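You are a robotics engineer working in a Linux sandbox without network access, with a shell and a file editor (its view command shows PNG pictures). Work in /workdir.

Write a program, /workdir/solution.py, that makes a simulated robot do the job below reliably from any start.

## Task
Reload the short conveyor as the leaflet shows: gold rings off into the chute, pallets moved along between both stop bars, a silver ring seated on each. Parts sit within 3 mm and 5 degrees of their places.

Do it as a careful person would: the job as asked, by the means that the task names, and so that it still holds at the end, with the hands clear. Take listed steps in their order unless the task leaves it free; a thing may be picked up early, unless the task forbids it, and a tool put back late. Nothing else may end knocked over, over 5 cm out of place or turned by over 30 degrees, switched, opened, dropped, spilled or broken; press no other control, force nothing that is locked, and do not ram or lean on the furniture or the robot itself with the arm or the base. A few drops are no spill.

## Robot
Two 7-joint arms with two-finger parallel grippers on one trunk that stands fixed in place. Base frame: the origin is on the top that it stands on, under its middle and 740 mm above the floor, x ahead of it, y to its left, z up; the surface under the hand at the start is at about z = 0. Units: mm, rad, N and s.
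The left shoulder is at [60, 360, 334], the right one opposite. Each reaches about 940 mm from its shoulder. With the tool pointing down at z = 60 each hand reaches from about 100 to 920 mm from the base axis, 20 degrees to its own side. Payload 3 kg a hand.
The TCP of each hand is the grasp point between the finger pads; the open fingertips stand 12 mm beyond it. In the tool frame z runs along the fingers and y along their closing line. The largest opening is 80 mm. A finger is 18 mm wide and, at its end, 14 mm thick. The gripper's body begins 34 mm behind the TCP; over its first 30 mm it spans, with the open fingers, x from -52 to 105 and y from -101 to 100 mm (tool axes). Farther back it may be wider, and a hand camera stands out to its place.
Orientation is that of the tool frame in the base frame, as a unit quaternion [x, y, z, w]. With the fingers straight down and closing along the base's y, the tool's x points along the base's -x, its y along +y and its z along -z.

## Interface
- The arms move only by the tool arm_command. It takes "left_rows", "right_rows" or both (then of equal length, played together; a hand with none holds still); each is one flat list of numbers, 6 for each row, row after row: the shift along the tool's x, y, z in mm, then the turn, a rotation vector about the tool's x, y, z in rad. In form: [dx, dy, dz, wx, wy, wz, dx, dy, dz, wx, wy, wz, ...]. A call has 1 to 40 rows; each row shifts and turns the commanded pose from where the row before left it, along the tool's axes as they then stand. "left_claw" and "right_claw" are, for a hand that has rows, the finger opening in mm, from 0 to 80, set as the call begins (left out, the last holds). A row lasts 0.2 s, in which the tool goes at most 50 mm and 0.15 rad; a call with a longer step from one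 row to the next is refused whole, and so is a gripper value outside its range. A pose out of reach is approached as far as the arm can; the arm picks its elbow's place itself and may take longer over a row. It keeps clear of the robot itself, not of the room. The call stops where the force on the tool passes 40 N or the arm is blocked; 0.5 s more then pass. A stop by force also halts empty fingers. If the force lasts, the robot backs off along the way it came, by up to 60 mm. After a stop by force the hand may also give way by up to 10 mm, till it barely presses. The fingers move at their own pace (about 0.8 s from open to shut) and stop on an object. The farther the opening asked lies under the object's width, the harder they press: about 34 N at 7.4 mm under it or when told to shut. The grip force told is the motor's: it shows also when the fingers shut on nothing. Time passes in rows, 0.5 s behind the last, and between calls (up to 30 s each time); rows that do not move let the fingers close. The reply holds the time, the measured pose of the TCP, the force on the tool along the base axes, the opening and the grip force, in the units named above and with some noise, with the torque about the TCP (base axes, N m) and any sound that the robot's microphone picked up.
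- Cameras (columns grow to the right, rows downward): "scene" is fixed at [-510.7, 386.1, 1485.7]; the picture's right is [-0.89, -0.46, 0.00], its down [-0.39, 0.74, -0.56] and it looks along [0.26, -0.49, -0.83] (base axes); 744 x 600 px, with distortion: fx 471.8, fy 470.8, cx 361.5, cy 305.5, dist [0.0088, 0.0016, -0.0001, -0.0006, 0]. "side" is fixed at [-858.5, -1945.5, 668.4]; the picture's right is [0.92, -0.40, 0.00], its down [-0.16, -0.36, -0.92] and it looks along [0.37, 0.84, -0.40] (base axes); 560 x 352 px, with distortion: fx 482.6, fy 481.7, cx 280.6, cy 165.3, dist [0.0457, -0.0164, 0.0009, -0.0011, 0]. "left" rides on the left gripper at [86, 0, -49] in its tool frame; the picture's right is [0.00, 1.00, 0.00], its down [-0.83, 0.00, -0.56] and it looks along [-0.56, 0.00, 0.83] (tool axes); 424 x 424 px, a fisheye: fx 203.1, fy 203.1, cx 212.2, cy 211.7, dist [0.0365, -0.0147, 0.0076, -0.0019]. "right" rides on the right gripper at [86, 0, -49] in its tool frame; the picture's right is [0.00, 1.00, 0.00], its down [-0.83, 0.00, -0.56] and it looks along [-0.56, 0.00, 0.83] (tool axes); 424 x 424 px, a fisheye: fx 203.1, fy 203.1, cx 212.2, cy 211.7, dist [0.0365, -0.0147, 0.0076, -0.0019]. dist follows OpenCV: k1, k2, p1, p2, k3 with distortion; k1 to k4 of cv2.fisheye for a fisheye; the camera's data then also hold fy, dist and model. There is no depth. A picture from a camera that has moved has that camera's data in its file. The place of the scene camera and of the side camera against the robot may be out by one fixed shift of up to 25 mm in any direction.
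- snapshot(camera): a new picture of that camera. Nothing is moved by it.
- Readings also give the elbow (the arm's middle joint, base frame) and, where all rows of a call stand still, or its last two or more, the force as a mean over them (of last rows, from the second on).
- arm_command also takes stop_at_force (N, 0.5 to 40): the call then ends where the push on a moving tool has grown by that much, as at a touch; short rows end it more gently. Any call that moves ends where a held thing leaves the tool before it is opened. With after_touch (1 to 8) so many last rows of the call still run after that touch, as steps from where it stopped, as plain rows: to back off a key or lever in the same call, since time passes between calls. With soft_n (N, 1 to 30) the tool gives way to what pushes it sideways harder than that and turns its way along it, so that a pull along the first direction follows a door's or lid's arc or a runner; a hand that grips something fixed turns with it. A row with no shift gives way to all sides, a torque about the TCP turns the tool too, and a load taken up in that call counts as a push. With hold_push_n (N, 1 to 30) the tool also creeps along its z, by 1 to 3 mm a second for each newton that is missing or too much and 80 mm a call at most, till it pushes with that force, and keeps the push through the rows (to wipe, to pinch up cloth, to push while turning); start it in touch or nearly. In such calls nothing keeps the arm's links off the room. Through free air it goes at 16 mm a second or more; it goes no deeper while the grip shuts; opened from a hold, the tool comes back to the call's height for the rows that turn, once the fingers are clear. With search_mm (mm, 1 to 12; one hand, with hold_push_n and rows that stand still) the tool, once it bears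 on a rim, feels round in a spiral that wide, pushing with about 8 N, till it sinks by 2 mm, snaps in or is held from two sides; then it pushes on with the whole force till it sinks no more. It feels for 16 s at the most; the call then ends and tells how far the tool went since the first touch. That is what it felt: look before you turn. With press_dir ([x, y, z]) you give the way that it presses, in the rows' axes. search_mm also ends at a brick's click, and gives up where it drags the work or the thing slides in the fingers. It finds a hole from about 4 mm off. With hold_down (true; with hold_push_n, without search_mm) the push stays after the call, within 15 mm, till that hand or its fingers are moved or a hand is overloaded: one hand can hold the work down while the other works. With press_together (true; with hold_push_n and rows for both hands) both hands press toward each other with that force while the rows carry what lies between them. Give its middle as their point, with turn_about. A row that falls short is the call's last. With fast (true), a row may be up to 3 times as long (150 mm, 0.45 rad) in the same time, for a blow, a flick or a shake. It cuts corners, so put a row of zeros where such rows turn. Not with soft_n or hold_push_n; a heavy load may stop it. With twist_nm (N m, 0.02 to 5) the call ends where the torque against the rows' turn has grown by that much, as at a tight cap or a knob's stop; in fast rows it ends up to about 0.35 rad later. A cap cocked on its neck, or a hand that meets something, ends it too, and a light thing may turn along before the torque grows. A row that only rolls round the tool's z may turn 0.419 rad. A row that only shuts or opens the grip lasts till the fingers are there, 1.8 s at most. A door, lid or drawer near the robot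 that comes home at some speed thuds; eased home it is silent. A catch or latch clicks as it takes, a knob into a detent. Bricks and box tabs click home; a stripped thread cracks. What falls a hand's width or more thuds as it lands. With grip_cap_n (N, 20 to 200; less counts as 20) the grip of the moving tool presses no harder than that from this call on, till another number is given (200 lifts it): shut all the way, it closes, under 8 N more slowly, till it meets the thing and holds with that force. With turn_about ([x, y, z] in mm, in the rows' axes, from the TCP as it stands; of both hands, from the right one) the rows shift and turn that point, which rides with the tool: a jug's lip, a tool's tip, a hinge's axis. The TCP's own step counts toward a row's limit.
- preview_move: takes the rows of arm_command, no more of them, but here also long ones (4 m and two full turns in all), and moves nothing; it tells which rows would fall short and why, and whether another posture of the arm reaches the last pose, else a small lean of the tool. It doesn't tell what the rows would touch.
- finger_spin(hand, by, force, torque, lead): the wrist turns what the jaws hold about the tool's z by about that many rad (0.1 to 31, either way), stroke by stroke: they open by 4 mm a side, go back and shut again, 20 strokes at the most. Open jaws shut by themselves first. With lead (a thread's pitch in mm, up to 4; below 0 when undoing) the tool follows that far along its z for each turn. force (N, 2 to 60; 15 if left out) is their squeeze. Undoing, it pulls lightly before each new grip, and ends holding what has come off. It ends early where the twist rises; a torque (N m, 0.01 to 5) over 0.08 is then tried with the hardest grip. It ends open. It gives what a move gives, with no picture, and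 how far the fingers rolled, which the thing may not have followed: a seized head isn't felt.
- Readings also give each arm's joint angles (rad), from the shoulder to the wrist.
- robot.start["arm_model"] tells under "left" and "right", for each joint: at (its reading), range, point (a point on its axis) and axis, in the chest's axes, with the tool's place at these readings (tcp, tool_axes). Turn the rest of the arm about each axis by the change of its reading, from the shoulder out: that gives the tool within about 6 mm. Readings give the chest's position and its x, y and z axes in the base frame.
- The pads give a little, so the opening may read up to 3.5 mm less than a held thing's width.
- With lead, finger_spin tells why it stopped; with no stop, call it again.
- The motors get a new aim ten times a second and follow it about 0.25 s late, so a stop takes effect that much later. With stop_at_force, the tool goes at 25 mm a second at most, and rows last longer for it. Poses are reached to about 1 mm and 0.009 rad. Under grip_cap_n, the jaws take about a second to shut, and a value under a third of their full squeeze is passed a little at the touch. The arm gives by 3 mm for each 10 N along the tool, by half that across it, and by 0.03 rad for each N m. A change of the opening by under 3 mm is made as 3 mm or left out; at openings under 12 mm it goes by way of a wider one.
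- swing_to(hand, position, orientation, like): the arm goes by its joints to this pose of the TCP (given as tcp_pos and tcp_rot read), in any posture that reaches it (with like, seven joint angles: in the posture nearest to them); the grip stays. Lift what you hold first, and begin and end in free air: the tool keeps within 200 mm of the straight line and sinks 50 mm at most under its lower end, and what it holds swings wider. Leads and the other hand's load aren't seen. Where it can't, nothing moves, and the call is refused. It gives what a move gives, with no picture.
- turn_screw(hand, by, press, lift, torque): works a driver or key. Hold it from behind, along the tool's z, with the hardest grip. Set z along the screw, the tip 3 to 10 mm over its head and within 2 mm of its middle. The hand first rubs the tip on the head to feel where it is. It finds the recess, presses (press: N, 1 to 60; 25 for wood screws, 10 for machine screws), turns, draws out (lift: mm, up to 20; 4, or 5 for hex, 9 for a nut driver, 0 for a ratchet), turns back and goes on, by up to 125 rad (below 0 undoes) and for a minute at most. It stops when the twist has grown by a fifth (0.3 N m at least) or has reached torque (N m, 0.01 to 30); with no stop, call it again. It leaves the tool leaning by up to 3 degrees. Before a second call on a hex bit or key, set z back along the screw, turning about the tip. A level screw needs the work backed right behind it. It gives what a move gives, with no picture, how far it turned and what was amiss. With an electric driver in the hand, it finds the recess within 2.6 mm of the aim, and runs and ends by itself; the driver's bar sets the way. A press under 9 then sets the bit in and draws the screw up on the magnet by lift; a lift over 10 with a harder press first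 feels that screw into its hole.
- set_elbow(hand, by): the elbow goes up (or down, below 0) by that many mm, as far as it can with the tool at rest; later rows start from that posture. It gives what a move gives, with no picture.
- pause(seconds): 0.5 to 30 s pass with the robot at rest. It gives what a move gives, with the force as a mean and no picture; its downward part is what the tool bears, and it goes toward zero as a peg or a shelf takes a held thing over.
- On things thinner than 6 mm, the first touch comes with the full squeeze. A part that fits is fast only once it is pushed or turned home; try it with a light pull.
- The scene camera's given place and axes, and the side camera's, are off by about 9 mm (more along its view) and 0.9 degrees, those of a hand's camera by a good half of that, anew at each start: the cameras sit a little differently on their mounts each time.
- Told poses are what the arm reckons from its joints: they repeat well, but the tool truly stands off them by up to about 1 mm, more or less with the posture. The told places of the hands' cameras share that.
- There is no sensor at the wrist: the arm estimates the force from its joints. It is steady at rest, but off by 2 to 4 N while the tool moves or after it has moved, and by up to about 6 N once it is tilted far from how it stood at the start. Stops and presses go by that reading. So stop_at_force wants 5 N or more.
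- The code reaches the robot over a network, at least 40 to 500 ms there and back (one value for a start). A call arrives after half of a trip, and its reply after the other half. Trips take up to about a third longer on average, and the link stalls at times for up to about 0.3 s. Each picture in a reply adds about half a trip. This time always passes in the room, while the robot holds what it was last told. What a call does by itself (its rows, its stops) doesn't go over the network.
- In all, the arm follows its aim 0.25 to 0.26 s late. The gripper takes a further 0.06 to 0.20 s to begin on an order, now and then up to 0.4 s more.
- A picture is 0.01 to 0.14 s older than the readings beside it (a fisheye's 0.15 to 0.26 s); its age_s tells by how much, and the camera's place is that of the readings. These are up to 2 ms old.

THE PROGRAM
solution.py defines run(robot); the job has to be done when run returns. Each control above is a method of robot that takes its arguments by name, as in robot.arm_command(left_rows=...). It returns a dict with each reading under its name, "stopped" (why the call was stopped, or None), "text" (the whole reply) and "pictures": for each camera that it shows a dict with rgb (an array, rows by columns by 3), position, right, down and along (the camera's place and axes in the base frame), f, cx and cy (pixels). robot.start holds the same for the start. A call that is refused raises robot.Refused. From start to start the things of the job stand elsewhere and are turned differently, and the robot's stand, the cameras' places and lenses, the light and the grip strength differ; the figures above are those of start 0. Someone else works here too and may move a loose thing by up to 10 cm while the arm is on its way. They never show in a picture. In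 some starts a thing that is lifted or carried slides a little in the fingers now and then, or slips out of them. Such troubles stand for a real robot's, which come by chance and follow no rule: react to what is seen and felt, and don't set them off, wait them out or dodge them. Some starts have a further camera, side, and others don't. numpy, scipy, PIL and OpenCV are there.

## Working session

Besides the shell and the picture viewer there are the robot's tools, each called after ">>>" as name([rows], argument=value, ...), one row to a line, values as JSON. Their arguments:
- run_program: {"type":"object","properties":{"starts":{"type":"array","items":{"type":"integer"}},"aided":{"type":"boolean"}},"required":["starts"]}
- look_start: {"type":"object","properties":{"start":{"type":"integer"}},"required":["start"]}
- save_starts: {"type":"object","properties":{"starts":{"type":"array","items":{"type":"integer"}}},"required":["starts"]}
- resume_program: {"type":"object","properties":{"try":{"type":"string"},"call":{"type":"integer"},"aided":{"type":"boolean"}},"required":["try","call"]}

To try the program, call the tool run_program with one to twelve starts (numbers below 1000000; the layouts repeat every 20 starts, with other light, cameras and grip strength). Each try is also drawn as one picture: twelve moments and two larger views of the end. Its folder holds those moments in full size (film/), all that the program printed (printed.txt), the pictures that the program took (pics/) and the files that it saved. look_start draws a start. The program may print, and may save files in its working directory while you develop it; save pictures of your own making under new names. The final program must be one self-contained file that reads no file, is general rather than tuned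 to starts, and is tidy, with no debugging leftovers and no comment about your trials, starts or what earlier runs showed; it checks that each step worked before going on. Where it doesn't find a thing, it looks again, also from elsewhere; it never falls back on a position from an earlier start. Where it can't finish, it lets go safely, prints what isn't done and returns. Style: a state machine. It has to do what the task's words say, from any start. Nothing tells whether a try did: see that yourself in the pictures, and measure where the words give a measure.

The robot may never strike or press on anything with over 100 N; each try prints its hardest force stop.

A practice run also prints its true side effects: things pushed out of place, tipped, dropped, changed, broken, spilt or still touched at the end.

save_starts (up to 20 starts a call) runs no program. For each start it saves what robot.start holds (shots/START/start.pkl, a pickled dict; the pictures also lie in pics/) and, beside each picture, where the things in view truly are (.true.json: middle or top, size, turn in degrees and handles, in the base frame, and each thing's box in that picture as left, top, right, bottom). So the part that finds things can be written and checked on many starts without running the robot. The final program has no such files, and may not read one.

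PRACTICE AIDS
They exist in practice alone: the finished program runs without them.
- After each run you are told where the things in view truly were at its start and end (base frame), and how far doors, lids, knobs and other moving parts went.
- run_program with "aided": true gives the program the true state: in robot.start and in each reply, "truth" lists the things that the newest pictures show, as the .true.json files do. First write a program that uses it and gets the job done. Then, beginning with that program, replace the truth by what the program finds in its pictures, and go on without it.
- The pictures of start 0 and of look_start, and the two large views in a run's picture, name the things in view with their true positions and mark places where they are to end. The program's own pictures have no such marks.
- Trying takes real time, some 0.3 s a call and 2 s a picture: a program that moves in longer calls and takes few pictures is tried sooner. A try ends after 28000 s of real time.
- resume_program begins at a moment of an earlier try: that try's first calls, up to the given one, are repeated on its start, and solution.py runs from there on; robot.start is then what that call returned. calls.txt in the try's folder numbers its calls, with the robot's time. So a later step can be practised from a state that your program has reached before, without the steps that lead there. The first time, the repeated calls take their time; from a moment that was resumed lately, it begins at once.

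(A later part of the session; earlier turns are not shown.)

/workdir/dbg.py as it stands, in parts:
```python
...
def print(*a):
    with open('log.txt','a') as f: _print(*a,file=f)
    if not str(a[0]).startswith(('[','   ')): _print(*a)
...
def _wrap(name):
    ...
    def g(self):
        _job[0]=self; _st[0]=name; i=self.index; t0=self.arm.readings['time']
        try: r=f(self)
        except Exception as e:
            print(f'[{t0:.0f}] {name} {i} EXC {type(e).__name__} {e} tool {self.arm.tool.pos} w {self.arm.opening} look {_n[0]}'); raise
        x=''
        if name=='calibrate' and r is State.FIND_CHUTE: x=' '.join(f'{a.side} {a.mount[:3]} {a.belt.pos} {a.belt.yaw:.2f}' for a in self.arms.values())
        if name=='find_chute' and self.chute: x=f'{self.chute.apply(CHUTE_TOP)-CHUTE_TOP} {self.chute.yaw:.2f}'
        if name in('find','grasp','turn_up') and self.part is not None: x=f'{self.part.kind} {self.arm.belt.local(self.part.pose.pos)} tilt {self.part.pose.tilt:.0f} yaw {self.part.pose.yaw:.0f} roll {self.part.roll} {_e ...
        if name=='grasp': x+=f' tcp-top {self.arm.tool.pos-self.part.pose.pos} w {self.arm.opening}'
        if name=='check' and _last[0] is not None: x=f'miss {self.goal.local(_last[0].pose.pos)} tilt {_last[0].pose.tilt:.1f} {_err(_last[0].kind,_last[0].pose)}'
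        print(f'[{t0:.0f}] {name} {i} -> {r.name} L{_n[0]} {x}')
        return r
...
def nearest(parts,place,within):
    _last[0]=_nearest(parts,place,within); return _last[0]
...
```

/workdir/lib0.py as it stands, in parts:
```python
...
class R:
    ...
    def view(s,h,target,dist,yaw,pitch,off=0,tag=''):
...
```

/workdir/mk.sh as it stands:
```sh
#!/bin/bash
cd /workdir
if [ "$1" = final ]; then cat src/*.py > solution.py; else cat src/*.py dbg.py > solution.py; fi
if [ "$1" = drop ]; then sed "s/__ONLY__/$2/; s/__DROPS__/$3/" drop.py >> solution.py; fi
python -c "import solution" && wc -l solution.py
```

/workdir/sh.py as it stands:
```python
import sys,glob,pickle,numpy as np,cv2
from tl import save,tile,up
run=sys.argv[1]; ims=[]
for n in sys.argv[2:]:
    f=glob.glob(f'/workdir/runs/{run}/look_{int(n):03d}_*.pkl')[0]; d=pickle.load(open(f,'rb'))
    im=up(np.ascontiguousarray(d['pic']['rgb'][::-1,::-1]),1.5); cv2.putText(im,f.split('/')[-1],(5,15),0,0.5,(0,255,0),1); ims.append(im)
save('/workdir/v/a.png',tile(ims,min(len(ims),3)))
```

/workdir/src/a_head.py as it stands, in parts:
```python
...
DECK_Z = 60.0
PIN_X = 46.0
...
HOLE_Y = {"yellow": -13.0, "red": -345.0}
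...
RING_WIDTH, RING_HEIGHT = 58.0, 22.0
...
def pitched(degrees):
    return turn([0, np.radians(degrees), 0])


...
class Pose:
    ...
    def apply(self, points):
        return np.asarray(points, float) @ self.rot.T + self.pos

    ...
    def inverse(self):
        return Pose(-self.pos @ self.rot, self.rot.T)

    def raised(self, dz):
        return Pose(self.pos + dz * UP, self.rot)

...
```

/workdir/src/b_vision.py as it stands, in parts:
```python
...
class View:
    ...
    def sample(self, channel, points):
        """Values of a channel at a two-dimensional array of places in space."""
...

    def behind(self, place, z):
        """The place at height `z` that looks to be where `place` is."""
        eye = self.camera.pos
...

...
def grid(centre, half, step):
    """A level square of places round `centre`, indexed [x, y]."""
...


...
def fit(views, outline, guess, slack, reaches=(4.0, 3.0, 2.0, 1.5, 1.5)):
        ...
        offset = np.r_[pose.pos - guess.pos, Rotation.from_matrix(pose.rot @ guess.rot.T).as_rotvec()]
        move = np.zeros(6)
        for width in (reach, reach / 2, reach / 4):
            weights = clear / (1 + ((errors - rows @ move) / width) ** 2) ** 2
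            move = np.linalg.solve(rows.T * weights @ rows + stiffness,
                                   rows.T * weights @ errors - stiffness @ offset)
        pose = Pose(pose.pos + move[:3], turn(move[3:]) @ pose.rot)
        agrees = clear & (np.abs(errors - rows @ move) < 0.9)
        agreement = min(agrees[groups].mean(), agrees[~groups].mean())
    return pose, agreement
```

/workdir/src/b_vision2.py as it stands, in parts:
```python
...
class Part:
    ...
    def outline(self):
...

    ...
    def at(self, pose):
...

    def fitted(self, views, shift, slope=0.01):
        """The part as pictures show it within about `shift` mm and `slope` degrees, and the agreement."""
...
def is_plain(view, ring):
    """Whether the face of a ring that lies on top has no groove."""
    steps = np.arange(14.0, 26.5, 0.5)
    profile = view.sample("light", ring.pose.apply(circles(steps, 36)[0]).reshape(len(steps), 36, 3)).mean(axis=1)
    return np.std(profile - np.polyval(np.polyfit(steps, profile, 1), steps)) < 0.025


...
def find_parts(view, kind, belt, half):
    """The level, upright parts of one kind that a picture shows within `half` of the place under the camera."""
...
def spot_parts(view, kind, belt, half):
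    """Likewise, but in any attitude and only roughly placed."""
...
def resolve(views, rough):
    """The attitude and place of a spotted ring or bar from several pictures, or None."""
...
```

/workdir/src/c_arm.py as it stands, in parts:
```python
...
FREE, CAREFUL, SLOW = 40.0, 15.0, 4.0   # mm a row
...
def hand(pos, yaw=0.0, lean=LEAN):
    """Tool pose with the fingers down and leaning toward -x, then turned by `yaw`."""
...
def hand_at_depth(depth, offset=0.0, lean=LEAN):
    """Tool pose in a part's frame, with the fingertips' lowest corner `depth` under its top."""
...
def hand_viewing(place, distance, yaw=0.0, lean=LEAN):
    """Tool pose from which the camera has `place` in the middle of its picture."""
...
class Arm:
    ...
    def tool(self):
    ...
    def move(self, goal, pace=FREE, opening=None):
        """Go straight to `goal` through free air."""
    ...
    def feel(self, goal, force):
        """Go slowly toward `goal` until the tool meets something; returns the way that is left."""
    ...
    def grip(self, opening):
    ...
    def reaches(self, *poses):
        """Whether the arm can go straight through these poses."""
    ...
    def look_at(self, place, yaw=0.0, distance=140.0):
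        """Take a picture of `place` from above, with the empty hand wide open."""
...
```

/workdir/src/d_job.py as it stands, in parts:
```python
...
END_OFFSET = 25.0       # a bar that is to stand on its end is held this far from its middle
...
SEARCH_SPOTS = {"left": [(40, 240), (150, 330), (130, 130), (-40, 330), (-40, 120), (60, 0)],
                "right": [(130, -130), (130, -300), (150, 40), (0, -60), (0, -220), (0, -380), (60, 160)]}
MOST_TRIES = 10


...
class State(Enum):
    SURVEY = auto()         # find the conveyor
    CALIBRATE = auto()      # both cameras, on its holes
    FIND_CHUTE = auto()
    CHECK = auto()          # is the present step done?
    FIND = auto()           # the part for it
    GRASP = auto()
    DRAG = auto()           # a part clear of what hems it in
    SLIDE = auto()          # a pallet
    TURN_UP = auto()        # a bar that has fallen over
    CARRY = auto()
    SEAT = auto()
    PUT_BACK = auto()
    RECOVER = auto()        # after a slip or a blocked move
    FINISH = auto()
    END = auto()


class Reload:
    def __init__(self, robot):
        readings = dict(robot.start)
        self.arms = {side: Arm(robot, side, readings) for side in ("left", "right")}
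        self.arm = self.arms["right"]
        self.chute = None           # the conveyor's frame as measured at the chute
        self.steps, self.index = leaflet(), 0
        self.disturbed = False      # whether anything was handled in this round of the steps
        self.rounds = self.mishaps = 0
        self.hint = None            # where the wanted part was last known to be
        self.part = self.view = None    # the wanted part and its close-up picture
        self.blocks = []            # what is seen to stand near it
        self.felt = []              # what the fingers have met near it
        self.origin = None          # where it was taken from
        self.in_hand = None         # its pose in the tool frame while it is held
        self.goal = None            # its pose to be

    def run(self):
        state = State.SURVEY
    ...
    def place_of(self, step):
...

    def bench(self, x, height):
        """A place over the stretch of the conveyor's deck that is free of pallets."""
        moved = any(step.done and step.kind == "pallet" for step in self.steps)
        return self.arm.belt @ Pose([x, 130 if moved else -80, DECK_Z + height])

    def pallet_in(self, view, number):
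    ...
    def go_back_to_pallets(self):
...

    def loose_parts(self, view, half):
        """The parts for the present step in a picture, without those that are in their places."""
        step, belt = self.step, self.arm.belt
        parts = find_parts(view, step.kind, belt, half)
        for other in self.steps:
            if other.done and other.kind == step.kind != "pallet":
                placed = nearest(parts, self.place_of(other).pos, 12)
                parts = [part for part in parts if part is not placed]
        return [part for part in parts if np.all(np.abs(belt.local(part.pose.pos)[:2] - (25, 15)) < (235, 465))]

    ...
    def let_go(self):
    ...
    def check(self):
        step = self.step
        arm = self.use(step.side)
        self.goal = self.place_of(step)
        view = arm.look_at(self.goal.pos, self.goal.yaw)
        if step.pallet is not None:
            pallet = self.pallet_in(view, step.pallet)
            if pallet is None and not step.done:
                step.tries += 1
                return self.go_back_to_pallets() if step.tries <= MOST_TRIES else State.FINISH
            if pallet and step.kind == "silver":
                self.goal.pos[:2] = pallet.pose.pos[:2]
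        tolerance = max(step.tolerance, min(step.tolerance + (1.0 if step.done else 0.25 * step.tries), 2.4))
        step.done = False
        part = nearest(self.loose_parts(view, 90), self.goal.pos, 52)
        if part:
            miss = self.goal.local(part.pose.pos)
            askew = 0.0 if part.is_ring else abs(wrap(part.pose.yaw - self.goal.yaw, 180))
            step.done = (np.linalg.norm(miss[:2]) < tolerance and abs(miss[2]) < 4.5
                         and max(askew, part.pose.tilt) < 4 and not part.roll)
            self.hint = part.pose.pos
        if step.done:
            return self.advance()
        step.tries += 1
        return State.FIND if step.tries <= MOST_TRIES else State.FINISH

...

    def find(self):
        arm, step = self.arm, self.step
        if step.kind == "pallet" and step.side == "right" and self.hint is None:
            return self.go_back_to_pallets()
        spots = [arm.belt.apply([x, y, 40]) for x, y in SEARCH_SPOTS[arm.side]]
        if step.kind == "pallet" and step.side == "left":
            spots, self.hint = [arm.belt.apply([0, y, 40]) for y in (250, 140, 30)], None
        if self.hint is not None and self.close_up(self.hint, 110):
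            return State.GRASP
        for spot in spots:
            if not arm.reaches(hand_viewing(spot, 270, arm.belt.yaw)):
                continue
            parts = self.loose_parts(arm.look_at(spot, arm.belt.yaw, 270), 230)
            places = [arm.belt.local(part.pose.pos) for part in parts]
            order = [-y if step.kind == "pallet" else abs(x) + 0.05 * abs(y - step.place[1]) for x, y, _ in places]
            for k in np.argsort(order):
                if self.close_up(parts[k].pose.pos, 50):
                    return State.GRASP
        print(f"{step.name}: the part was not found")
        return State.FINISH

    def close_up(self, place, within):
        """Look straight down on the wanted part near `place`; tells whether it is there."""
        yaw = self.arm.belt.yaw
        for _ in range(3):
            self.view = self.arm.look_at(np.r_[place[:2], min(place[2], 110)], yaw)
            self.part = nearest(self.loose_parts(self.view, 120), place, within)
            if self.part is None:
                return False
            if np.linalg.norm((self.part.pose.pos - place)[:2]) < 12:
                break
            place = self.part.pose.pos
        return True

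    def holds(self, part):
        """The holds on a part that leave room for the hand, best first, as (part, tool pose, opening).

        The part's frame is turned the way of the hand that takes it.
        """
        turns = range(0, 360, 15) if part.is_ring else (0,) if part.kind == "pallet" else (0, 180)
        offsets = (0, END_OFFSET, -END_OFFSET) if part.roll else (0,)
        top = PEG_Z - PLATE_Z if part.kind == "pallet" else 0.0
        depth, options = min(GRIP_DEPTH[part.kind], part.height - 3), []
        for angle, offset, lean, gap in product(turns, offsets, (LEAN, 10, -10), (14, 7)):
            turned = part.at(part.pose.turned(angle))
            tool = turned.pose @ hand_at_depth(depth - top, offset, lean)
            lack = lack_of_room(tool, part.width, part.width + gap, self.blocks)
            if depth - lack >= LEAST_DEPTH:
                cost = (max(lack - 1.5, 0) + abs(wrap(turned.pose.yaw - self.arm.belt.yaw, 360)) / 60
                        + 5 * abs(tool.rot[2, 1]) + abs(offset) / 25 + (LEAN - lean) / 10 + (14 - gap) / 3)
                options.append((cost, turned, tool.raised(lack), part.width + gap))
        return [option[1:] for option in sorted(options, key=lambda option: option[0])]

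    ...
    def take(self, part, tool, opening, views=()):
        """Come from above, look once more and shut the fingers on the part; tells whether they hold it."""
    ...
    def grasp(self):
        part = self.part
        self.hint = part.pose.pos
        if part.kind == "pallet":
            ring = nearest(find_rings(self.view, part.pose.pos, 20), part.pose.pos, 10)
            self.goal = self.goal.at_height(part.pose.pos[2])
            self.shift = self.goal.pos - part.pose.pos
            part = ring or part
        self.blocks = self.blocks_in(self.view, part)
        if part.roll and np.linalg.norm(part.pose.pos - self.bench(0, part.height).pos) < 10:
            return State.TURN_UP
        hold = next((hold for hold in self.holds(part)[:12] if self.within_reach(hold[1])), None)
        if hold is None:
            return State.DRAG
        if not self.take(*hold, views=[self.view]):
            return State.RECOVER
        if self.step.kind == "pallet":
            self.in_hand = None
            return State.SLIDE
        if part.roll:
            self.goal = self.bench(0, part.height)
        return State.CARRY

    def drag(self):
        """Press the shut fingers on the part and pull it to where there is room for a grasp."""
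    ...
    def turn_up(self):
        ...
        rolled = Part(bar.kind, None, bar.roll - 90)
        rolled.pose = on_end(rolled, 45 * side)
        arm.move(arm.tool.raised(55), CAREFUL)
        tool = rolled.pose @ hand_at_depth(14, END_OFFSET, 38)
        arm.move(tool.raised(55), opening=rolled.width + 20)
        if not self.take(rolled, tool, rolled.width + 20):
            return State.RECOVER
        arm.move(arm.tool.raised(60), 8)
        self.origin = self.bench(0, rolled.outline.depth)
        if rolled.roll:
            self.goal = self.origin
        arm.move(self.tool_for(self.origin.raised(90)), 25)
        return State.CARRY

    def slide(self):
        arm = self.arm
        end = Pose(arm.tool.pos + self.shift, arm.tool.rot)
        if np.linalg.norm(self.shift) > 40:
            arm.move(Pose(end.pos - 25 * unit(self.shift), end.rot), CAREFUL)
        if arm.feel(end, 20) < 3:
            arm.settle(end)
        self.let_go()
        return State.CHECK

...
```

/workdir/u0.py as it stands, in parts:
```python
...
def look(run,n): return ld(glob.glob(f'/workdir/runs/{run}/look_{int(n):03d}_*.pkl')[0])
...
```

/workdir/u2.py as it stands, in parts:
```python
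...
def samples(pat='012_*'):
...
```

View /workdir/start0/pics/000_scene.png

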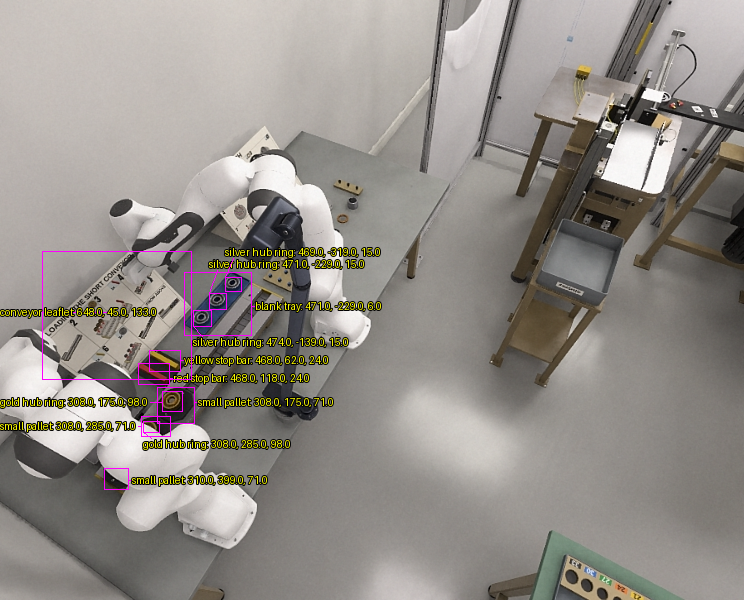

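```bash
cd /workdir && python - <<'EOF'
import re
p='src/d_job.py'; s=open(p).read()
def rep(a,b):
    global s
    assert s.count(a)==1,(s.count(a),a)
    s=s.replace(a,b)
rep('''MOST_TRIES = 10
''','''BENCH_Y = {"gold": -120.0, "red": -120.0, "yellow": 130.0, "silver": 55.0}     # free deck, to turn a fallen part on
MOST_TRIES = 10
''')
rep('''    TURN_UP = auto()        # a bar that has fallen over
''','''    TURN_UP = auto()        # a bar that has fallen over
    FLIP = auto()           # a ring that has fallen on its face
''')
rep('''        self.goal = None            # its pose to be
''','''        self.goal = None            # its pose to be
        self.shift = None           # the way that a pallet has to go
''')
rep('''    def bench(self, x, height):
        """A place over the stretch of the conveyor's deck that is free of pallets."""
        moved = any(step.done and step.kind == "pallet" for step in self.steps)
        return self.arm.belt @ Pose([x, 130 if moved else -80, DECK_Z + height])
''','''    def bench(self, x, height):
        """A place over a stretch of the conveyor's deck that is free during the present step."""
        return self.arm.belt @ Pose([x, BENCH_Y[self.step.kind], DECK_Z + height])
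''')
rep('''    def loose_parts(self, view, half):
        """The parts for the present step in a picture, without those that are in their places."""
        step, belt = self.step, self.arm.belt
        parts = find_parts(view, step.kind, belt, half)
''','''    def loose_parts(self, view, half, finder=spot_parts):
        """The parts for the present step in a picture, without those that are in their places."""
        step, belt = self.step, self.arm.belt
        parts = finder(view, step.kind, belt, half)
''')
rep('''self.loose_parts(view, 90), self.goal.pos, 52)''','''self.loose_parts(view, 90, find_parts), self.goal.pos, 52)''')
rep('''            step.done = (np.linalg.norm(miss[:2]) < tolerance and abs(miss[2]) < 4.5
                         and max(askew, part.pose.tilt) < 4 and not part.roll)
''','''            step.done = np.linalg.norm(miss[:2]) < tolerance and abs(miss[2]) < 4.5 and askew < 4
''')
a=s.index('    def find(self):'); b=s.index('    def holds(self, part):')
s=s[:a]+'''    def find(self):
        arm, step = self.arm, self.step
        spots, first = [arm.belt.apply([x, y, 40]) for x, y in SEARCH_SPOTS[arm.side]], self.goal.pos
        if step.kind == "pallet" and step.side == "left":   # the last pallet, which pushes the others
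            spots, first = [arm.belt.apply([0, y, 40]) for y in (250, 140, 30)], arm.belt.apply([0, 400, 0])
        elif step.kind == "pallet":
            return State.GRASP if self.hint is not None and self.close_up(self.hint) else self.go_back_to_pallets()
        elif self.hint is not None:
            spots, first = [np.r_[self.hint[:2], 40], *spots], self.hint
        for spot in spots:
            if not arm.reaches(hand_viewing(spot, 270, arm.belt.yaw)):
                continue
            places = [part.pose.pos for part in self.loose_parts(arm.look_at(spot, arm.belt.yaw, 270), 230)]
            if any(self.close_up(place) for place in sorted(places, key=lambda p: np.linalg.norm((p - first)[:2]))):
                return State.GRASP
        print(f"{step.name}: the part was not found")
        return State.FINISH

    def close_up(self, place):
        """Look at the wanted part near `place` from above and from two sides; tells whether it is there."""
        arm = self.arm
        for _ in range(3):
            self.view = arm.look_at(np.r_[place[:2], min(place[2], 110)], arm.belt.yaw)
            self.part = nearest(self.loose_parts(self.view, 100), place, 50)
            if self.part is None:
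                return False
            if np.linalg.norm((self.part.pose.pos - place)[:2]) < 12:
                break
            place = self.part.pose.pos
        if self.part.kind != "pallet":
            views, across = [self.view], (arm.belt if self.part.is_ring else self.part.pose).rot[:, 1]
            for shift in (70, -70):
                beside = Pose(self.view.tool.pos + shift * across, self.view.tool.rot)
                if arm.reaches(beside):
                    arm.move(beside)
                    views.append(arm.look())
            self.part = resolve(views, self.part)
        return self.part is not None

'''+s[b:]
rep('''        offsets = (0, END_OFFSET, -END_OFFSET) if part.roll else (0,)
''','''        offsets = (0, END_OFFSET, -END_OFFSET) if part.roll and not part.is_ring else (0,)
''')
rep('''        if part.roll and np.linalg.norm(part.pose.pos - self.bench(0, part.height).pos) < 10:
            return State.TURN_UP
''','''        if part.roll:
            self.goal = self.bench(PIN_X if part.is_ring else 0, part.height)
            if np.linalg.norm(part.pose.pos - self.goal.pos) < 10:
                return State.FLIP if part.is_ring else State.TURN_UP
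''')
rep('''        if part.roll:
            self.goal = self.bench(0, part.height)
        return State.CARRY
''','''        return State.CARRY
''')
rep('''        self.origin = self.bench(0, rolled.outline.depth)
        if rolled.roll:
            self.goal = self.origin
''','''        self.origin = self.bench(0, rolled.height)
        self.goal = self.origin if rolled.roll else self.place_of(self.step)
''')
rep('''    def slide(self):
''','''    def flip(self):
        """Turn a ring over in two quarter turns; between them it stands on its edge inside the open fingers."""
        arm, ring = self.arm, self.part.at(Pose(self.part.pose.pos, self.arm.belt.rot))
        if not self.take(ring, ring.pose @ hand_at_depth(18.5, 0, -25), ring.width + 14, views=[self.view]):
            return State.RECOVER
        flat, on_edge = (self.bench(PIN_X, size / 2) for size in (RING_HEIGHT, RING_WIDTH))
        self.hint = flat.pos
        self.quarter_turn(self.part.pose.raised(-RING_HEIGHT / 2), on_edge)
        arm.move(on_edge @ hand([-5, 0, 2], 0, -25), SLOW)
        arm.grip(0)
        self.quarter_turn(on_edge, flat)
        self.let_go()
        return State.CHECK

    def quarter_turn(self, middle, new_middle):
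        """Lift the held ring, turn it about the closing line, set it down and ease the fingers."""
        arm = self.arm
        down = new_middle @ Pose([0, 0, 0], pitched(90)) @ middle.inverse() @ arm.tool
        arm.move(arm.tool.raised(35), 8)
        arm.move(down.raised(20), CAREFUL)
        arm.feel(down.raised(-2), 6)
        self.in_hand = None
        arm.grip(RING_WIDTH + 6)

    def slide(self):
''')
open(p,'w').write(s)
p='dbg.py'; s=open(p).read()
rep("('find','grasp','turn_up')","('find','grasp','turn_up','flip')")
open(p,'w').write(s)
EOF
./mk.sh; python u5.py "gold silver red yellow" 2>&1 | tail -40
```

```text
1414 solution.py
1/54 silver t0: far 2 false 0 roll 0 tilt 0 err [0.8 0.1 1.2] rough 0.177 2.8s
1/61 silver t0: far 1 false 0 roll 0 tilt 0 err [-0.   0.6  0.9] rough 0.172 2.8s
1/68 silver t0: far 2 false 0 roll 0 tilt 0 err [1.  0.1 0.8] rough 0.163 2.7s
10/19 gold t38: far 16 false 0 roll 0 tilt 38 err [ 1.4 -1.1  1.5] rough 0.383 2.7s
10/26 gold t0: far 1 false 0 roll 0 tilt 0 err [ 0.7 -1.2  1.1] rough 0.227 2.8s
10/33 gold t11: far 2 false 0 roll 0 tilt 9 err [ 1.  -2.   0.2] rough 0.170 2.7s
10/40 red t0: far 1 false 0 roll 0 tilt 0 err [ 0.8 -0.4  1.3] 0.6s
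10/47 yellow t90: far 11 false 0 roll 90 tilt 0 err [0.8 6.6 1. ] pins 1 0.6s
10/54 silver t17: far 2 false 0 roll 0 tilt 21 err [ 0.6  0.5 -0.2] rough 0.150 2.6s
10/61 silver t162: far 1 false 0 roll 180 tilt 17 err [ 0.9 -0.4  0.7] rough 0.013 1.9s
10/68 silver t0: far 1 false 0 roll 0 tilt 0 err [0.7 0.5 2. ] rough 0.169 2.6s
12/19 gold t0: far 0 false 0 roll 0 tilt 0 err [-0.3 -0.6  0.9] rough 0.196 2.8s
12/26 gold t37: far 13 false 0 roll 0 tilt 37 err [ 0.8  0.  -0.1] rough 0.362 2.6s
12/33 gold t0: far 0 false 0 roll 0 tilt 0 err [ 0.2 -0.1  0.5] rough 0.161 2.7s
12/40 red t0: far 2 false 0 roll 0 tilt 0 err [ 0.3 -0.2  0.6] 0.6s
12/47 yellow t0: far 1 false 0 roll 0 tilt 0 err [ 0.1 -0.9  0.8] 0.6s
12/54 silver t0: far 2 false 0 roll 0 tilt 0 err [ 1.5 -0.6  1.3] rough 0.181 2.6s
12/61 silver t0: far 2 false 0 roll 0 tilt 0 err [ 0.3 -0.4  1.2] rough 0.170 2.6s
3/19 gold t0: far 2 false 0 roll 0 tilt 0 err [-0.9  0.4  0.9] rough 0.215 2.6s
3/26 gold t38: far 20 false 0 roll 0 tilt 38 err [0.5 0.9 0.1] rough 0.319 2.6s
3/33 gold t0: far 1 false 0 roll 0 tilt 0 err [-0.   1.3  1.1] rough 0.177 2.7s
3/40 red t90: far 5 false 0 roll 90 tilt 0 err [-0.2  5.1  1.1] pins 1 0.6s
3/47 yellow t9: far 9 false 0 roll 180 tilt 9 err [ -7.6   0.1 -33.3] 0.6s
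3/54 silver t0: far 1 false 0 roll 0 tilt 0 err [-0.   0.3  1.3] rough 0.179 3.0s
3/61 silver t0: far 1 false 0 roll 0 tilt 0 err [ 0.2 -0.5  2. ] rough 0.193 2.9s
6/19 gold t17: far 11 false 0 roll 0 tilt 16 err [ 0.9 -0.1  0.3] rough 0.367 3.0s
6/26 gold t37: far 15 false 0 roll 0 tilt 37 err [ 2.1 -0.9 -0.4] rough 0.366 3.0s
6/33 gold t0: far 1 false 0 roll 0 tilt 0 err [-0.3  0.3  0.4] rough 0.303 3.0s
6/40 red t0: far 2 false 0 roll 0 tilt 0 err [ 0.5 -0.2  0.6] 0.7s
6/47 yellow t174: far 10 false 0 roll 180 tilt 0 err [ 1.2 -0.1  1.5] 0.7s
6/54 silver t0: far 1 false 0 roll 0 tilt 0 err [-0.1 -0.1  1.7] rough 0.253 2.9s
6/61 silver t0: far 2 false 0 roll 0 tilt 0 err [0.6 0.4 1.4] rough 0.233 3.1s
7/19 gold t18: far 9 false 0 roll 0 tilt 18 err [ 2.6 -0.7  0.7] rough 0.387 3.0s
7/26 gold t0: far 1 false 0 roll 0 tilt 0 err [ 1.3 -0.9  0.6] rough 0.227 3.0s
7/33 gold t0: far 3 false 0 roll 0 tilt 0 err [ 1.6 -0.4  1.5] rough 0.190 3.0s
7/40 red t90: far 4 false 0 roll 90 tilt 0 err [ 0.9 -5.9  1.2] pins -1 0.7s
7/47 yellow t0: far 1 false 0 roll 0 tilt 0 err [0.6 0.6 1.1] 0.7s
7/54 silver t0: far 2 false 0 roll 0 tilt 0 err [1.4 0.8 1.6] rough 0.182 3.0s
7/61 silver t9: far 3 false 0 roll 0 tilt 10 err [0.4 0.7 2.2] rough 0.250 3.0s
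7/68 silver t164: far 1 false 0 roll 180 tilt 15 err [-0.1  0.4  2.3] rough 0.008 2.2s
```

```bash
cd /workdir && python sh.py 012_start3 47 48 49 46 && cat > u6.py <<'EOF'
from u2 import *
for run,n,kind,c,tilt,yaw,V,far in samples():
    if kind not in HOLE_Y: continue
    v=V[0]; r=nearest(spot_parts(v,kind,v.belt,100),c,30)
    print(run,n,kind,tilt,c,r.pose.pos)
    if n==47 and run.endswith('t3'):
      for roll in (0,90):
        for z in range(18,125,12):
            for s in (0,-25,25):
                p,a=Part(kind,Pose(v.behind(r.pose.pos,z),r.pose.rot@pitched(s)),roll).fitted(V[:3],9,20)
                if a>0.3: print('   ',roll,z,s,p.pose.pos-c,round(p.pose.tilt),round(a,2))
EOF
python u6.py
```

```text
012_start1 40 red 0 [308. -30.  78.] [308.3 -30.4  94.4]
012_start1 47 yellow 90 [449. -34.   8.] [448.7 -40.4  17.3]
012_start10 40 red 0 [ 308. -228.   78.] [ 307.9 -227.6   93.6]
012_start10 47 yellow 90 [456.  77.  26.] [451.8  72.   32.6]
012_start12 40 red 0 [ 308. -211.   78.] [ 308.3 -211.    93.4]
012_start12 47 yellow 0 [372. -48.  66.] [373.  -47.   81.6]
012_start3 40 red 90 [471.  -5.  26.] [471.2 -10.2  34.1]
012_start3 47 yellow 9 [434. -38.  29.] [454.5 -36.9  16. ]
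    0 18 0 [-2.6 -0.2 16.8] 9 0.5
    0 30 25 [14.5  0.6 13.4] 20 0.33
    0 42 25 [15.5 -0.5 14.5] 22 0.33
    0 54 25 [-2.9 -0.4 17.9] 8 0.5
    0 66 0 [-2.8 -0.2 17. ] 9 0.5
    0 66 25 [-0.9 -0.3 27.7] 7 0.45
    0 78 0 [ 1.3 -0.2 40. ] 9 0.51
    0 78 -25 [ 7.2 -0.1 31.5] 24 0.38
    0 90 0 [ 1.3 -0.2 40. ] 9 0.5
    0 90 25 [13.8 -1.4 48.8] 31 0.32
    0 102 0 [15.4  1.4 62.8] 21 0.4
    0 102 25 [ 5.  -2.2 59.1] 22 0.35
    0 114 0 [-3.2 -1.2 85.2] 8 0.42
    0 114 -25 [13.8  2.3 81.3] 12 0.38
    0 114 25 [-1.8  0.5 87.8] 23 0.36
    90 42 -25 [19.8  2.3 15.7] 14 0.3
    90 54 -25 [19.6  2.6 16.3] 14 0.31
    90 66 0 [-0.8 -4.  32.4] 9 0.42
    90 66 -25 [ 7.3 -4.6 32.7] 24 0.36
    90 78 0 [ 6.   0.2 44.4] 1 0.3
    90 90 -25 [12.5 -1.6 40.3] 17 0.31
    90 90 25 [ 9.8 -5.6 51. ] 15 0.33
    90 102 -25 [-10.1   4.5  59.9] 36 0.32
    90 114 0 [ 0.6 -0.2 86.8] 4 0.45
    90 114 -25 [12.3  5.8 76.7] 12 0.35
    90 114 25 [-3.   2.2 86.7] 22 0.42
012_start6 40 red 0 [417. 118.  24.] [416.5 118.6  43.1]
012_start6 47 yellow 174 [398.   2.  29.] [399.7   2.6  16. ]
012_start7 40 red 90 [455. 113.   8.] [454.1 118.8  17.5]
012_start7 47 yellow 0 [469.  12.  24.] [468.5  11.3  42.6]
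```

View /workdir/v/a.png

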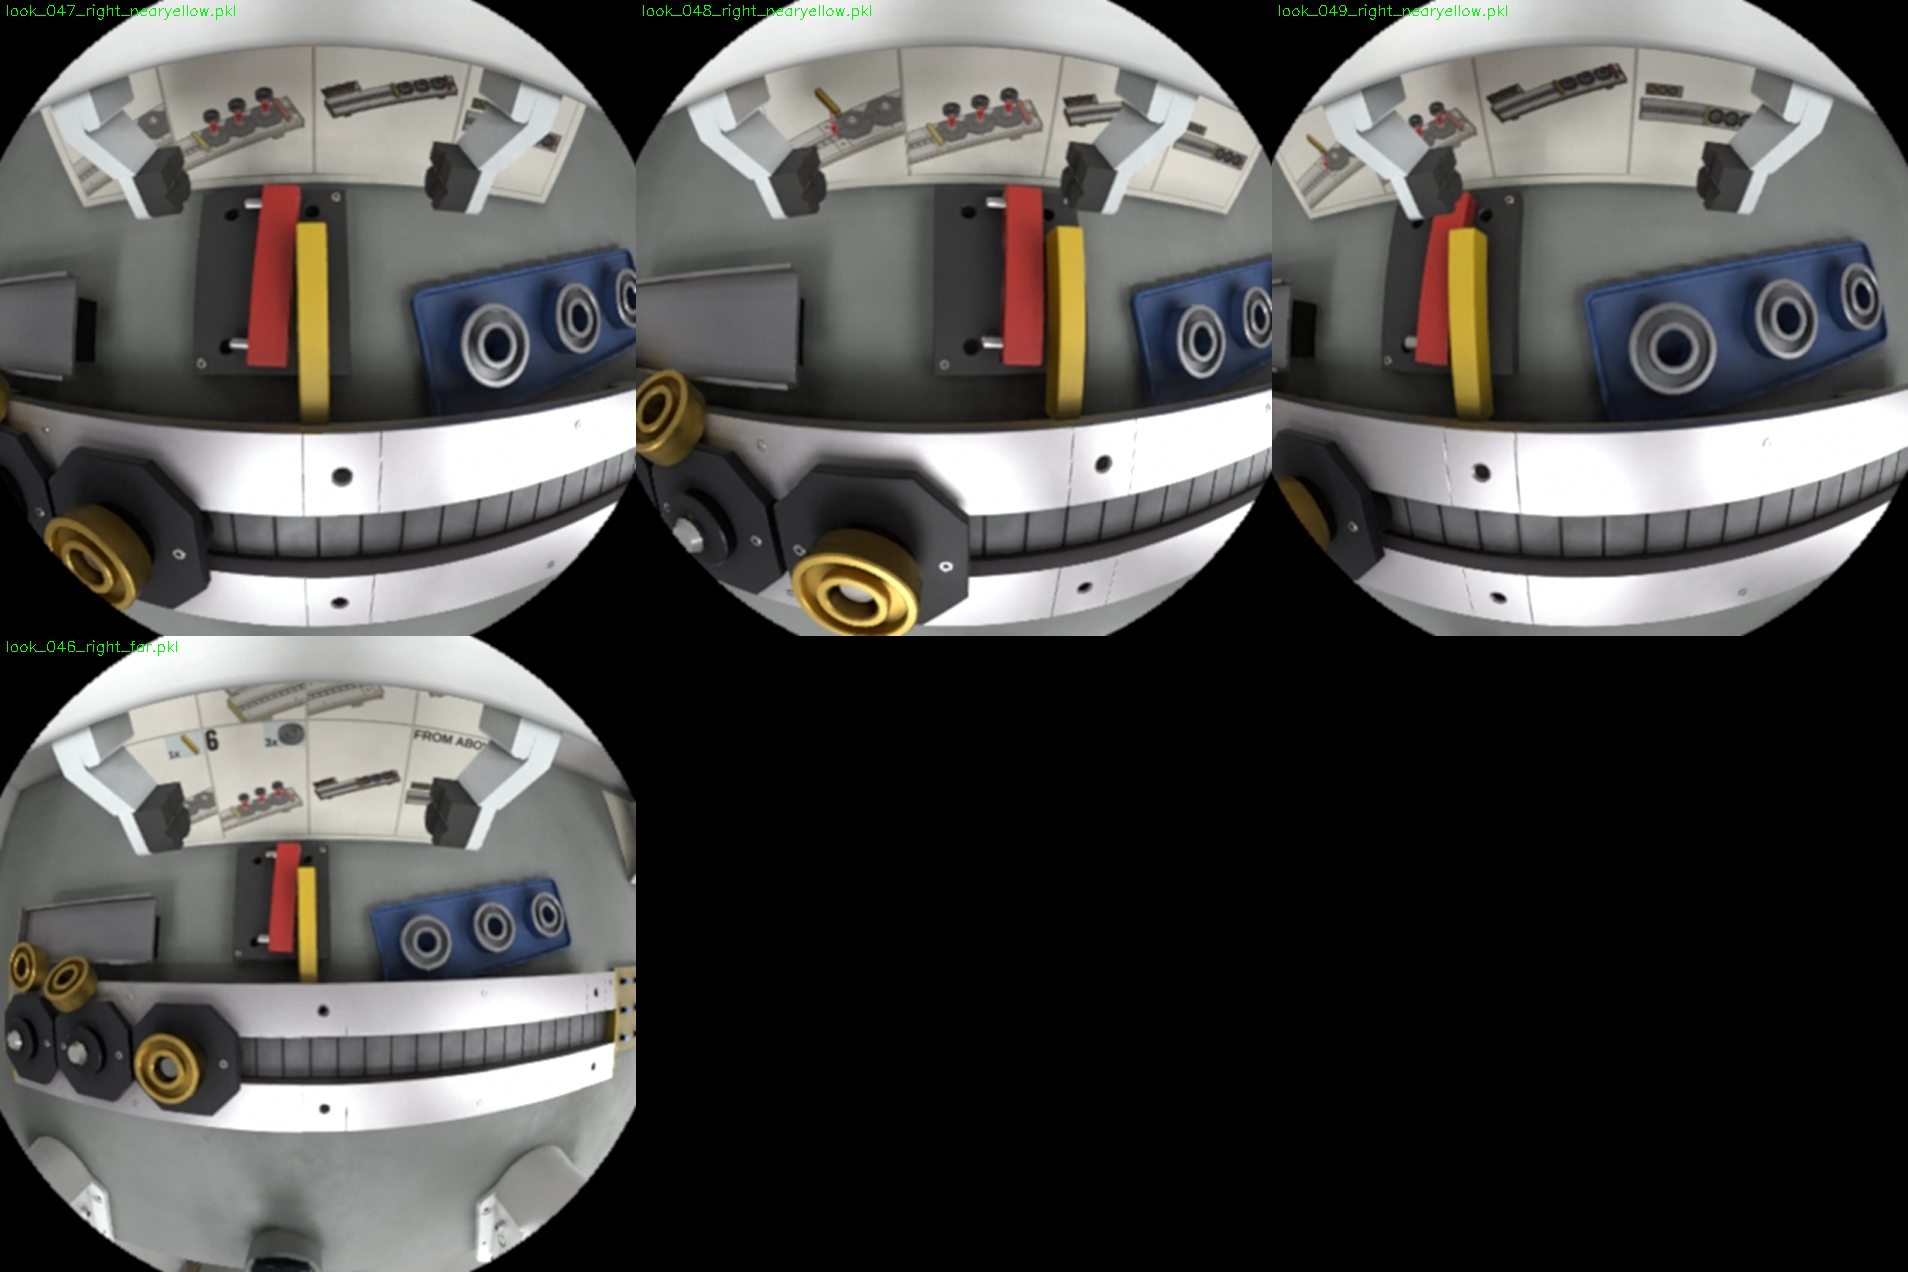

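```bash
cd /workdir && python - <<'EOF'
p='src/b_vision.py'; s=open(p).read()
s=s.replace("agreement = min(agrees[groups].mean(), agrees[~groups].mean())","agreement = np.percentile([agrees[groups].mean(), agrees[~groups].mean()], 20)")
open(p,'w').write(s)
p='src/b_vision2.py'; s=open(p).read()
s=s.replace("steps)) < 0.025","steps)) < 0.05")
open(p,'w').write(s)
EOF
python u5.py "red yellow"; cat > u6.py <<'EOF'
from u2 import *
for run,n,kind,c,tilt,yaw,V,far in samples():
    if kind not in HOLE_Y: continue
    v=V[0]; r=nearest(spot_parts(v,kind,v.belt,100),c,30); bar=resolve(V[:3],r)
    patches = bar.pose.apply([grid([x, 0, 0], 1.5, 1).reshape(-1, 3) for x in (0, PIN_X, -PIN_X)])
    print(run,n,kind,tilt,bar.roll,np.mean(v.sample(bar.kind, patches) / (v.sample("grey", patches) + 10), axis=1)*100,v.sample("grey", patches).mean(1))
EOF
python u6.py
```

```text
1/40 red t0: far 1 false 0 roll 0 tilt 0 err [0.1 0.4 1.2] 0.7s
1/47 yellow t90: far 5 false 0 roll 90 tilt 0 err [0.9 6.5 1.4] pins 1 0.7s
10/40 red t0: far 1 false 0 roll 0 tilt 0 err [ 0.8 -0.4  1.3] 0.7s
10/47 yellow t90: far 11 false 0 roll 90 tilt 0 err [0.8 6.6 1. ] pins 1 0.7s
12/40 red t0: far 2 false 0 roll 0 tilt 0 err [ 0.3 -0.2  0.6] 0.7s
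12/47 yellow t0: far 1 false 0 roll 0 tilt 0 err [ 0.1 -0.9  0.8] 0.7s
3/40 red t90: far 5 false 0 roll 90 tilt 0 err [-0.2  5.1  1.1] pins 1 0.7s
3/47 yellow t9: far 9 false 0 roll 0 tilt 9 err [-0.   0.1  1. ] 0.7s
6/40 red t0: far 2 false 0 roll 0 tilt 0 err [ 0.5 -0.2  0.6] 0.6s
6/47 yellow t174: far 10 false 0 roll 180 tilt 0 err [ 1.2 -0.1  1.5] 0.7s
7/40 red t90: far 4 false 0 roll 90 tilt 0 err [ 0.9 -5.9  1.2] pins -1 0.7s
7/47 yellow t0: far 1 false 0 roll 0 tilt 0 err [0.6 0.6 1.1] 0.7s
012_start1 40 red 0 0 [109.2 115.3  80.9] [ 96.7  88.1 115.6]
012_start1 47 yellow 90 90 [ 98.9 107.5  81.7] [117.9 116.4  85.8]
012_start10 40 red 0 0 [107.8 108.4  83.6] [109.7 105.1 123.5]
012_start10 47 yellow 90 90 [ 95.2 101.3  79.1] [131.1 128.3 130.8]
012_start12 40 red 0 0 [110.2 110.9  78.8] [ 99.2  93.7 120.1]
012_start12 47 yellow 0 0 [97.  96.4 72.1] [114.1 108.6 130.1]
012_start3 40 red 90 90 [109.5 117.2  87.5] [ 92.1  87.5 101.5]
012_start3 47 yellow 9 0 [76.5 88.  54.1] [148.1 140.   68.3]
012_start6 40 red 0 0 [114.6 109.4 105.4] [71.6 73.4 74. ]
012_start6 47 yellow 174 180 [96.4 56.1 11. ] [128.  108.2 129.8]
012_start7 40 red 90 90 [116.9 124.2  92.1] [84.2 83.8 78.4]
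012_start7 47 yellow 0 0 [99.4 98.9 85.8] [127.  129.3 136.6]
```

```bash
cd /workdir && ./mk.sh
```

```text
1414 solution.py
```

>>> run_program(starts=[0,5,9,4], aided=true)

```text
start 0: the program ran to its end; ended at 746 s after 585 calls; force stops 0; side effects: none; picture: runs/013_start0/film.png
truly, at the start (base frame, mm): gold hub ring middle [308.0, 175.0, 98.0], turned 180.0 degrees; small pallet middle [308.0, 175.0, 71.0], turned -90.0 degrees; silver hub ring middle [474.0, -139.0, 15.0], turned 178.0 degrees; gold hub ring middle [308.0, 285.0, 98.0], turned 180.0 degrees; small pallet middle [308.0, 285.0, 71.0], turned -90.0 degrees; silver hub ring middle [471.0, -229.0, 15.0], turned 178.0 degrees; gold hub ring middle [310.0, 399.0, 98.0], turned 180.0 degrees; small pallet middle [310.0, 399.0, 71.0], turned -90.0 degrees; silver hub ring middle [469.0, -319.0, 15.0], turned 178.0 degrees; red stop bar middle [468.0, 118.0, 24.0], turned -90.0 degrees; yellow stop bar middle [468.0, 62.0, 24.0], turned -90.0 degrees; conveyor leaflet middle [648.0, 45.0, 133.0], turned -91.0 degrees; blank tray middle [471.0, -229.0, 6.0], turned -92.0 degrees; accordion spring middle [362.0, -419.0, 15.0], turned -90.0 degrees; accordion spring middle [318.0, -419.0, 15.0], turned -90.0 degrees
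truly, at the end (base frame, mm): gold hub ring middle [432.0, 275.0, 61.0], turned 90.0 degrees; small pallet middle [307.0, -225.0, 71.0], turned -90.0 degrees; silver hub ring middle [306.0, -121.0, 98.0], turned 179.0 degrees; gold hub ring middle [432.0, 336.0, 61.0], turned 91.0 degrees; small pallet middle [306.0, -121.0, 71.0], turned -90.0 degrees; silver hub ring middle [307.0, -225.0, 98.0], turned 179.0 degrees; gold hub ring middle [433.0, 398.0, 61.0], turned 61.0 degrees; small pallet middle [309.0, -17.0, 71.0], turned -90.0 degrees; silver hub ring middle [309.0, -17.0, 98.0], turned 178.0 degrees; red stop bar middle [308.0, -285.0, 66.0], turned -90.0 degrees; yellow stop bar middle [308.0, 47.0, 66.0], turned -90.0 degrees; accordion spring middle [362.0, -463.0, 15.0], turned -90.0 degrees; accordion spring middle [318.0, -419.0, 15.0], turned -90.0 degrees; accordion spring middle [318.0, -463.0, 15.0], turned -90.0 degrees; clutch roller middle [362.0, -507.0, 15.0], turned -180.0 degrees; clutch roller middle [318.0, -507.0, 15.0], turned -180.0 degrees
The conveyor is reloaded.

start 5: the program ran to its end; ended at 668 s after 544 calls; force stops 0; side effects: none; picture: runs/013_start5/film.png
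truly, at the start (base frame, mm): gold hub ring middle [258.0, 125.0, 98.0], turned 180.0 degrees; small pallet middle [258.0, 125.0, 71.0], turned -90.0 degrees; silver hub ring middle [392.0, -159.0, 15.0], turned -179.0 degrees; gold hub ring middle [258.0, 235.0, 98.0], turned 180.0 degrees; small pallet middle [258.0, 235.0, 71.0], turned -90.0 degrees; silver hub ring middle [394.0, -249.0, 15.0], turned -179.0 degrees; gold hub ring middle [258.0, 345.0, 98.0], turned 180.0 degrees; small pallet middle [258.0, 345.0, 71.0], turned -90.0 degrees; silver hub ring middle [396.0, -339.0, 15.0], turned -179.0 degrees; red stop bar middle [418.0, 68.0, 24.0], turned -90.0 degrees; yellow stop bar middle [418.0, 12.0, 24.0], turned -90.0 degrees; conveyor leaflet middle [590.0, -1.0, 133.0], turned -90.0 degrees; blank tray middle [394.0, -249.0, 6.0], turned -89.0 degrees; accordion spring middle [312.0, -469.0, 15.0], turned -90.0 degrees; accordion spring middle [268.0, -469.0, 15.0], turned -90.0 degrees
truly, at the end (base frame, mm): gold hub ring middle [382.0, 226.0, 61.0], turned 90.0 degrees; small pallet middle [257.0, -275.0, 71.0], turned -90.0 degrees; silver hub ring middle [257.0, -170.0, 98.0], turned -179.0 degrees; gold hub ring middle [383.0, 288.0, 61.0], turned 91.0 degrees; small pallet middle [258.0, -170.0, 71.0], turned -90.0 degrees; silver hub ring middle [257.0, -275.0, 98.0], turned -179.0 degrees; gold hub ring middle [383.0, 349.0, 61.0], turned 90.0 degrees; small pallet middle [257.0, -65.0, 71.0], turned -90.0 degrees; silver hub ring middle [257.0, -65.0, 98.0], turned -179.0 degrees; red stop bar middle [258.0, -335.0, 66.0], turned -90.0 degrees; yellow stop bar middle [258.0, -2.0, 66.0], turned -90.0 degrees; accordion spring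 middle [312.0, -469.0, 15.0], turned -90.0 degrees; accordion spring middle [312.0, -513.0, 15.0], turned -90.0 degrees; accordion spring middle [268.0, -469.0, 15.0], turned -90.0 degrees; accordion spring middle [268.0, -513.0, 15.0], turned -90.0 degrees; clutch roller middle [312.0, -557.0, 15.0], turned -180.0 degrees
The conveyor is reloaded.

start 9: the program ran to its end; ended at 676 s after 624 calls; force stops 0; side effects: none; picture: runs/013_start9/film.png
truly, at the start (base frame, mm): gold hub ring middle [308.0, 75.0, 98.0], turned 180.0 degrees; small pallet middle [308.0, 75.0, 71.0], turned -90.0 degrees; silver hub ring middle [415.0, -161.0, 15.0], turned -166.0 degrees; gold hub ring middle [308.0, 185.0, 98.0], turned 180.0 degrees; small pallet middle [308.0, 185.0, 71.0], turned -90.0 degrees; silver hub ring middle [436.0, -249.0, 15.0], turned -166.0 degrees; gold hub ring middle [308.0, 295.0, 98.0], turned 180.0 degrees; small pallet middle [308.0, 295.0, 71.0], turned -90.0 degrees; silver hub ring middle [458.0, -336.0, 15.0], turned -166.0 degrees; red stop bar middle [468.0, 18.0, 24.0], turned -90.0 degrees; yellow stop bar middle [468.0, -38.0, 24.0], turned -90.0 degrees; conveyor leaflet middle [649.0, -40.0, 133.0], turned -90.0 degrees; blank tray middle [436.0, -249.0, 6.0], turned -76.0 degrees
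truly, at the end (base frame, mm): gold hub ring middle [433.0, 176.0, 61.0], turned 90.0 degrees; small pallet middle [308.0, -325.0, 71.0], turned -90.0 degrees; silver hub ring middle [307.0, -221.0, 98.0], turned -166.0 degrees; gold hub ring middle [433.0, 237.0, 61.0], turned 90.0 degrees; small pallet middle [308.0, -220.0, 71.0], turned -90.0 degrees; silver hub ring middle [308.0, -325.0, 98.0], turned -167.0 degrees; gold hub ring middle [434.0, 298.0, 61.0], turned 90.0 degrees; small pallet middle [307.0, -116.0, 71.0], turned -90.0 degrees; silver hub ring middle [307.0, -116.0, 98.0], turned -166.0 degrees; red stop bar middle [308.0, -385.0, 66.0], turned -90.0 degrees; yellow stop bar middle [308.0, -53.0, 66.0], turned -90.0 degrees; accordion spring middle [362.0, -519.0, 15.0], turned -90.0 degrees; accordion spring middle [318.0, -519.0, 15.0], turned -90.0 degrees; accordion spring middle [362.0, -563.0, 15.0], turned -90.0 degrees; accordion spring middle [274.0, -519.0, 15.0], turned -90.0 degrees; accordion spring middle [318.0, -563.0, 15.0], turned -90.0 degrees
The conveyor is reloaded.

start 4: the program ran to its end; ended at 851 s after 767 calls; force stops 0; side effects: none; picture: runs/013_start4/film.png
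truly, at the start (base frame, mm): gold hub ring middle [258.0, 125.0, 98.0], turned 180.0 degrees; small pallet middle [258.0, 125.0, 71.0], turned -90.0 degrees; silver hub ring middle [385.0, -154.0, 15.0], turned -175.0 degrees; gold hub ring middle [258.0, 235.0, 98.0], turned 180.0 degrees; small pallet middle [258.0, 235.0, 71.0], turned -90.0 degrees; silver hub ring middle [393.0, -243.0, 15.0], turned -175.0 degrees; gold hub ring middle [258.0, 345.0, 98.0], turned 180.0 degrees; small pallet middle [258.0, 345.0, 71.0], turned -90.0 degrees; silver hub ring middle [401.0, -333.0, 15.0], turned -175.0 degrees; red stop bar middle [418.0, 68.0, 24.0], turned -90.0 degrees; yellow stop bar middle [418.0, 12.0, 24.0], turned -90.0 degrees; conveyor leaflet middle [596.0, -28.0, 133.0], turned -89.0 degrees; blank tray middle [393.0, -243.0, 6.0], turned -85.0 degrees
truly, at the end (base frame, mm): gold hub ring middle [383.0, 225.0, 61.0], turned 49.0 degrees; small pallet middle [257.0, -275.0, 71.0], turned -90.0 degrees; silver hub ring middle [258.0, -171.0, 98.0], turned -175.0 degrees; gold hub ring middle [382.0, 286.0, 61.0], turned 90.0 degrees; small pallet middle [258.0, -171.0, 71.0], turned -90.0 degrees; silver hub ring middle [257.0, -275.0, 98.0], turned -175.0 degrees; gold hub ring middle [382.0, 346.0, 61.0], turned -97.0 degrees; small pallet middle [258.0, -67.0, 71.0], turned -90.0 degrees; silver hub ring middle [258.0, -67.0, 98.0], turned -176.0 degrees; red stop bar middle [258.0, -335.0, 66.0], turned -90.0 degrees; yellow stop bar middle [258.0, -2.0, 66.0], turned -90.0 degrees; accordion spring middle [312.0, -469.0, 15.0], turned -90.0 degrees; accordion spring middle [312.0, -513.0, 15.0], turned -90.0 degrees; accordion spring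 middle [268.0, -469.0, 15.0], turned -90.0 degrees; accordion spring middle [268.0, -513.0, 15.0], turned -90.0 degrees; clutch roller middle [312.0, -557.0, 15.0], turned -180.0 degrees
gold ring 1 into the chute: the part slipped out
gold ring 1 into the chute: the part slipped out
The conveyor is reloaded.
```

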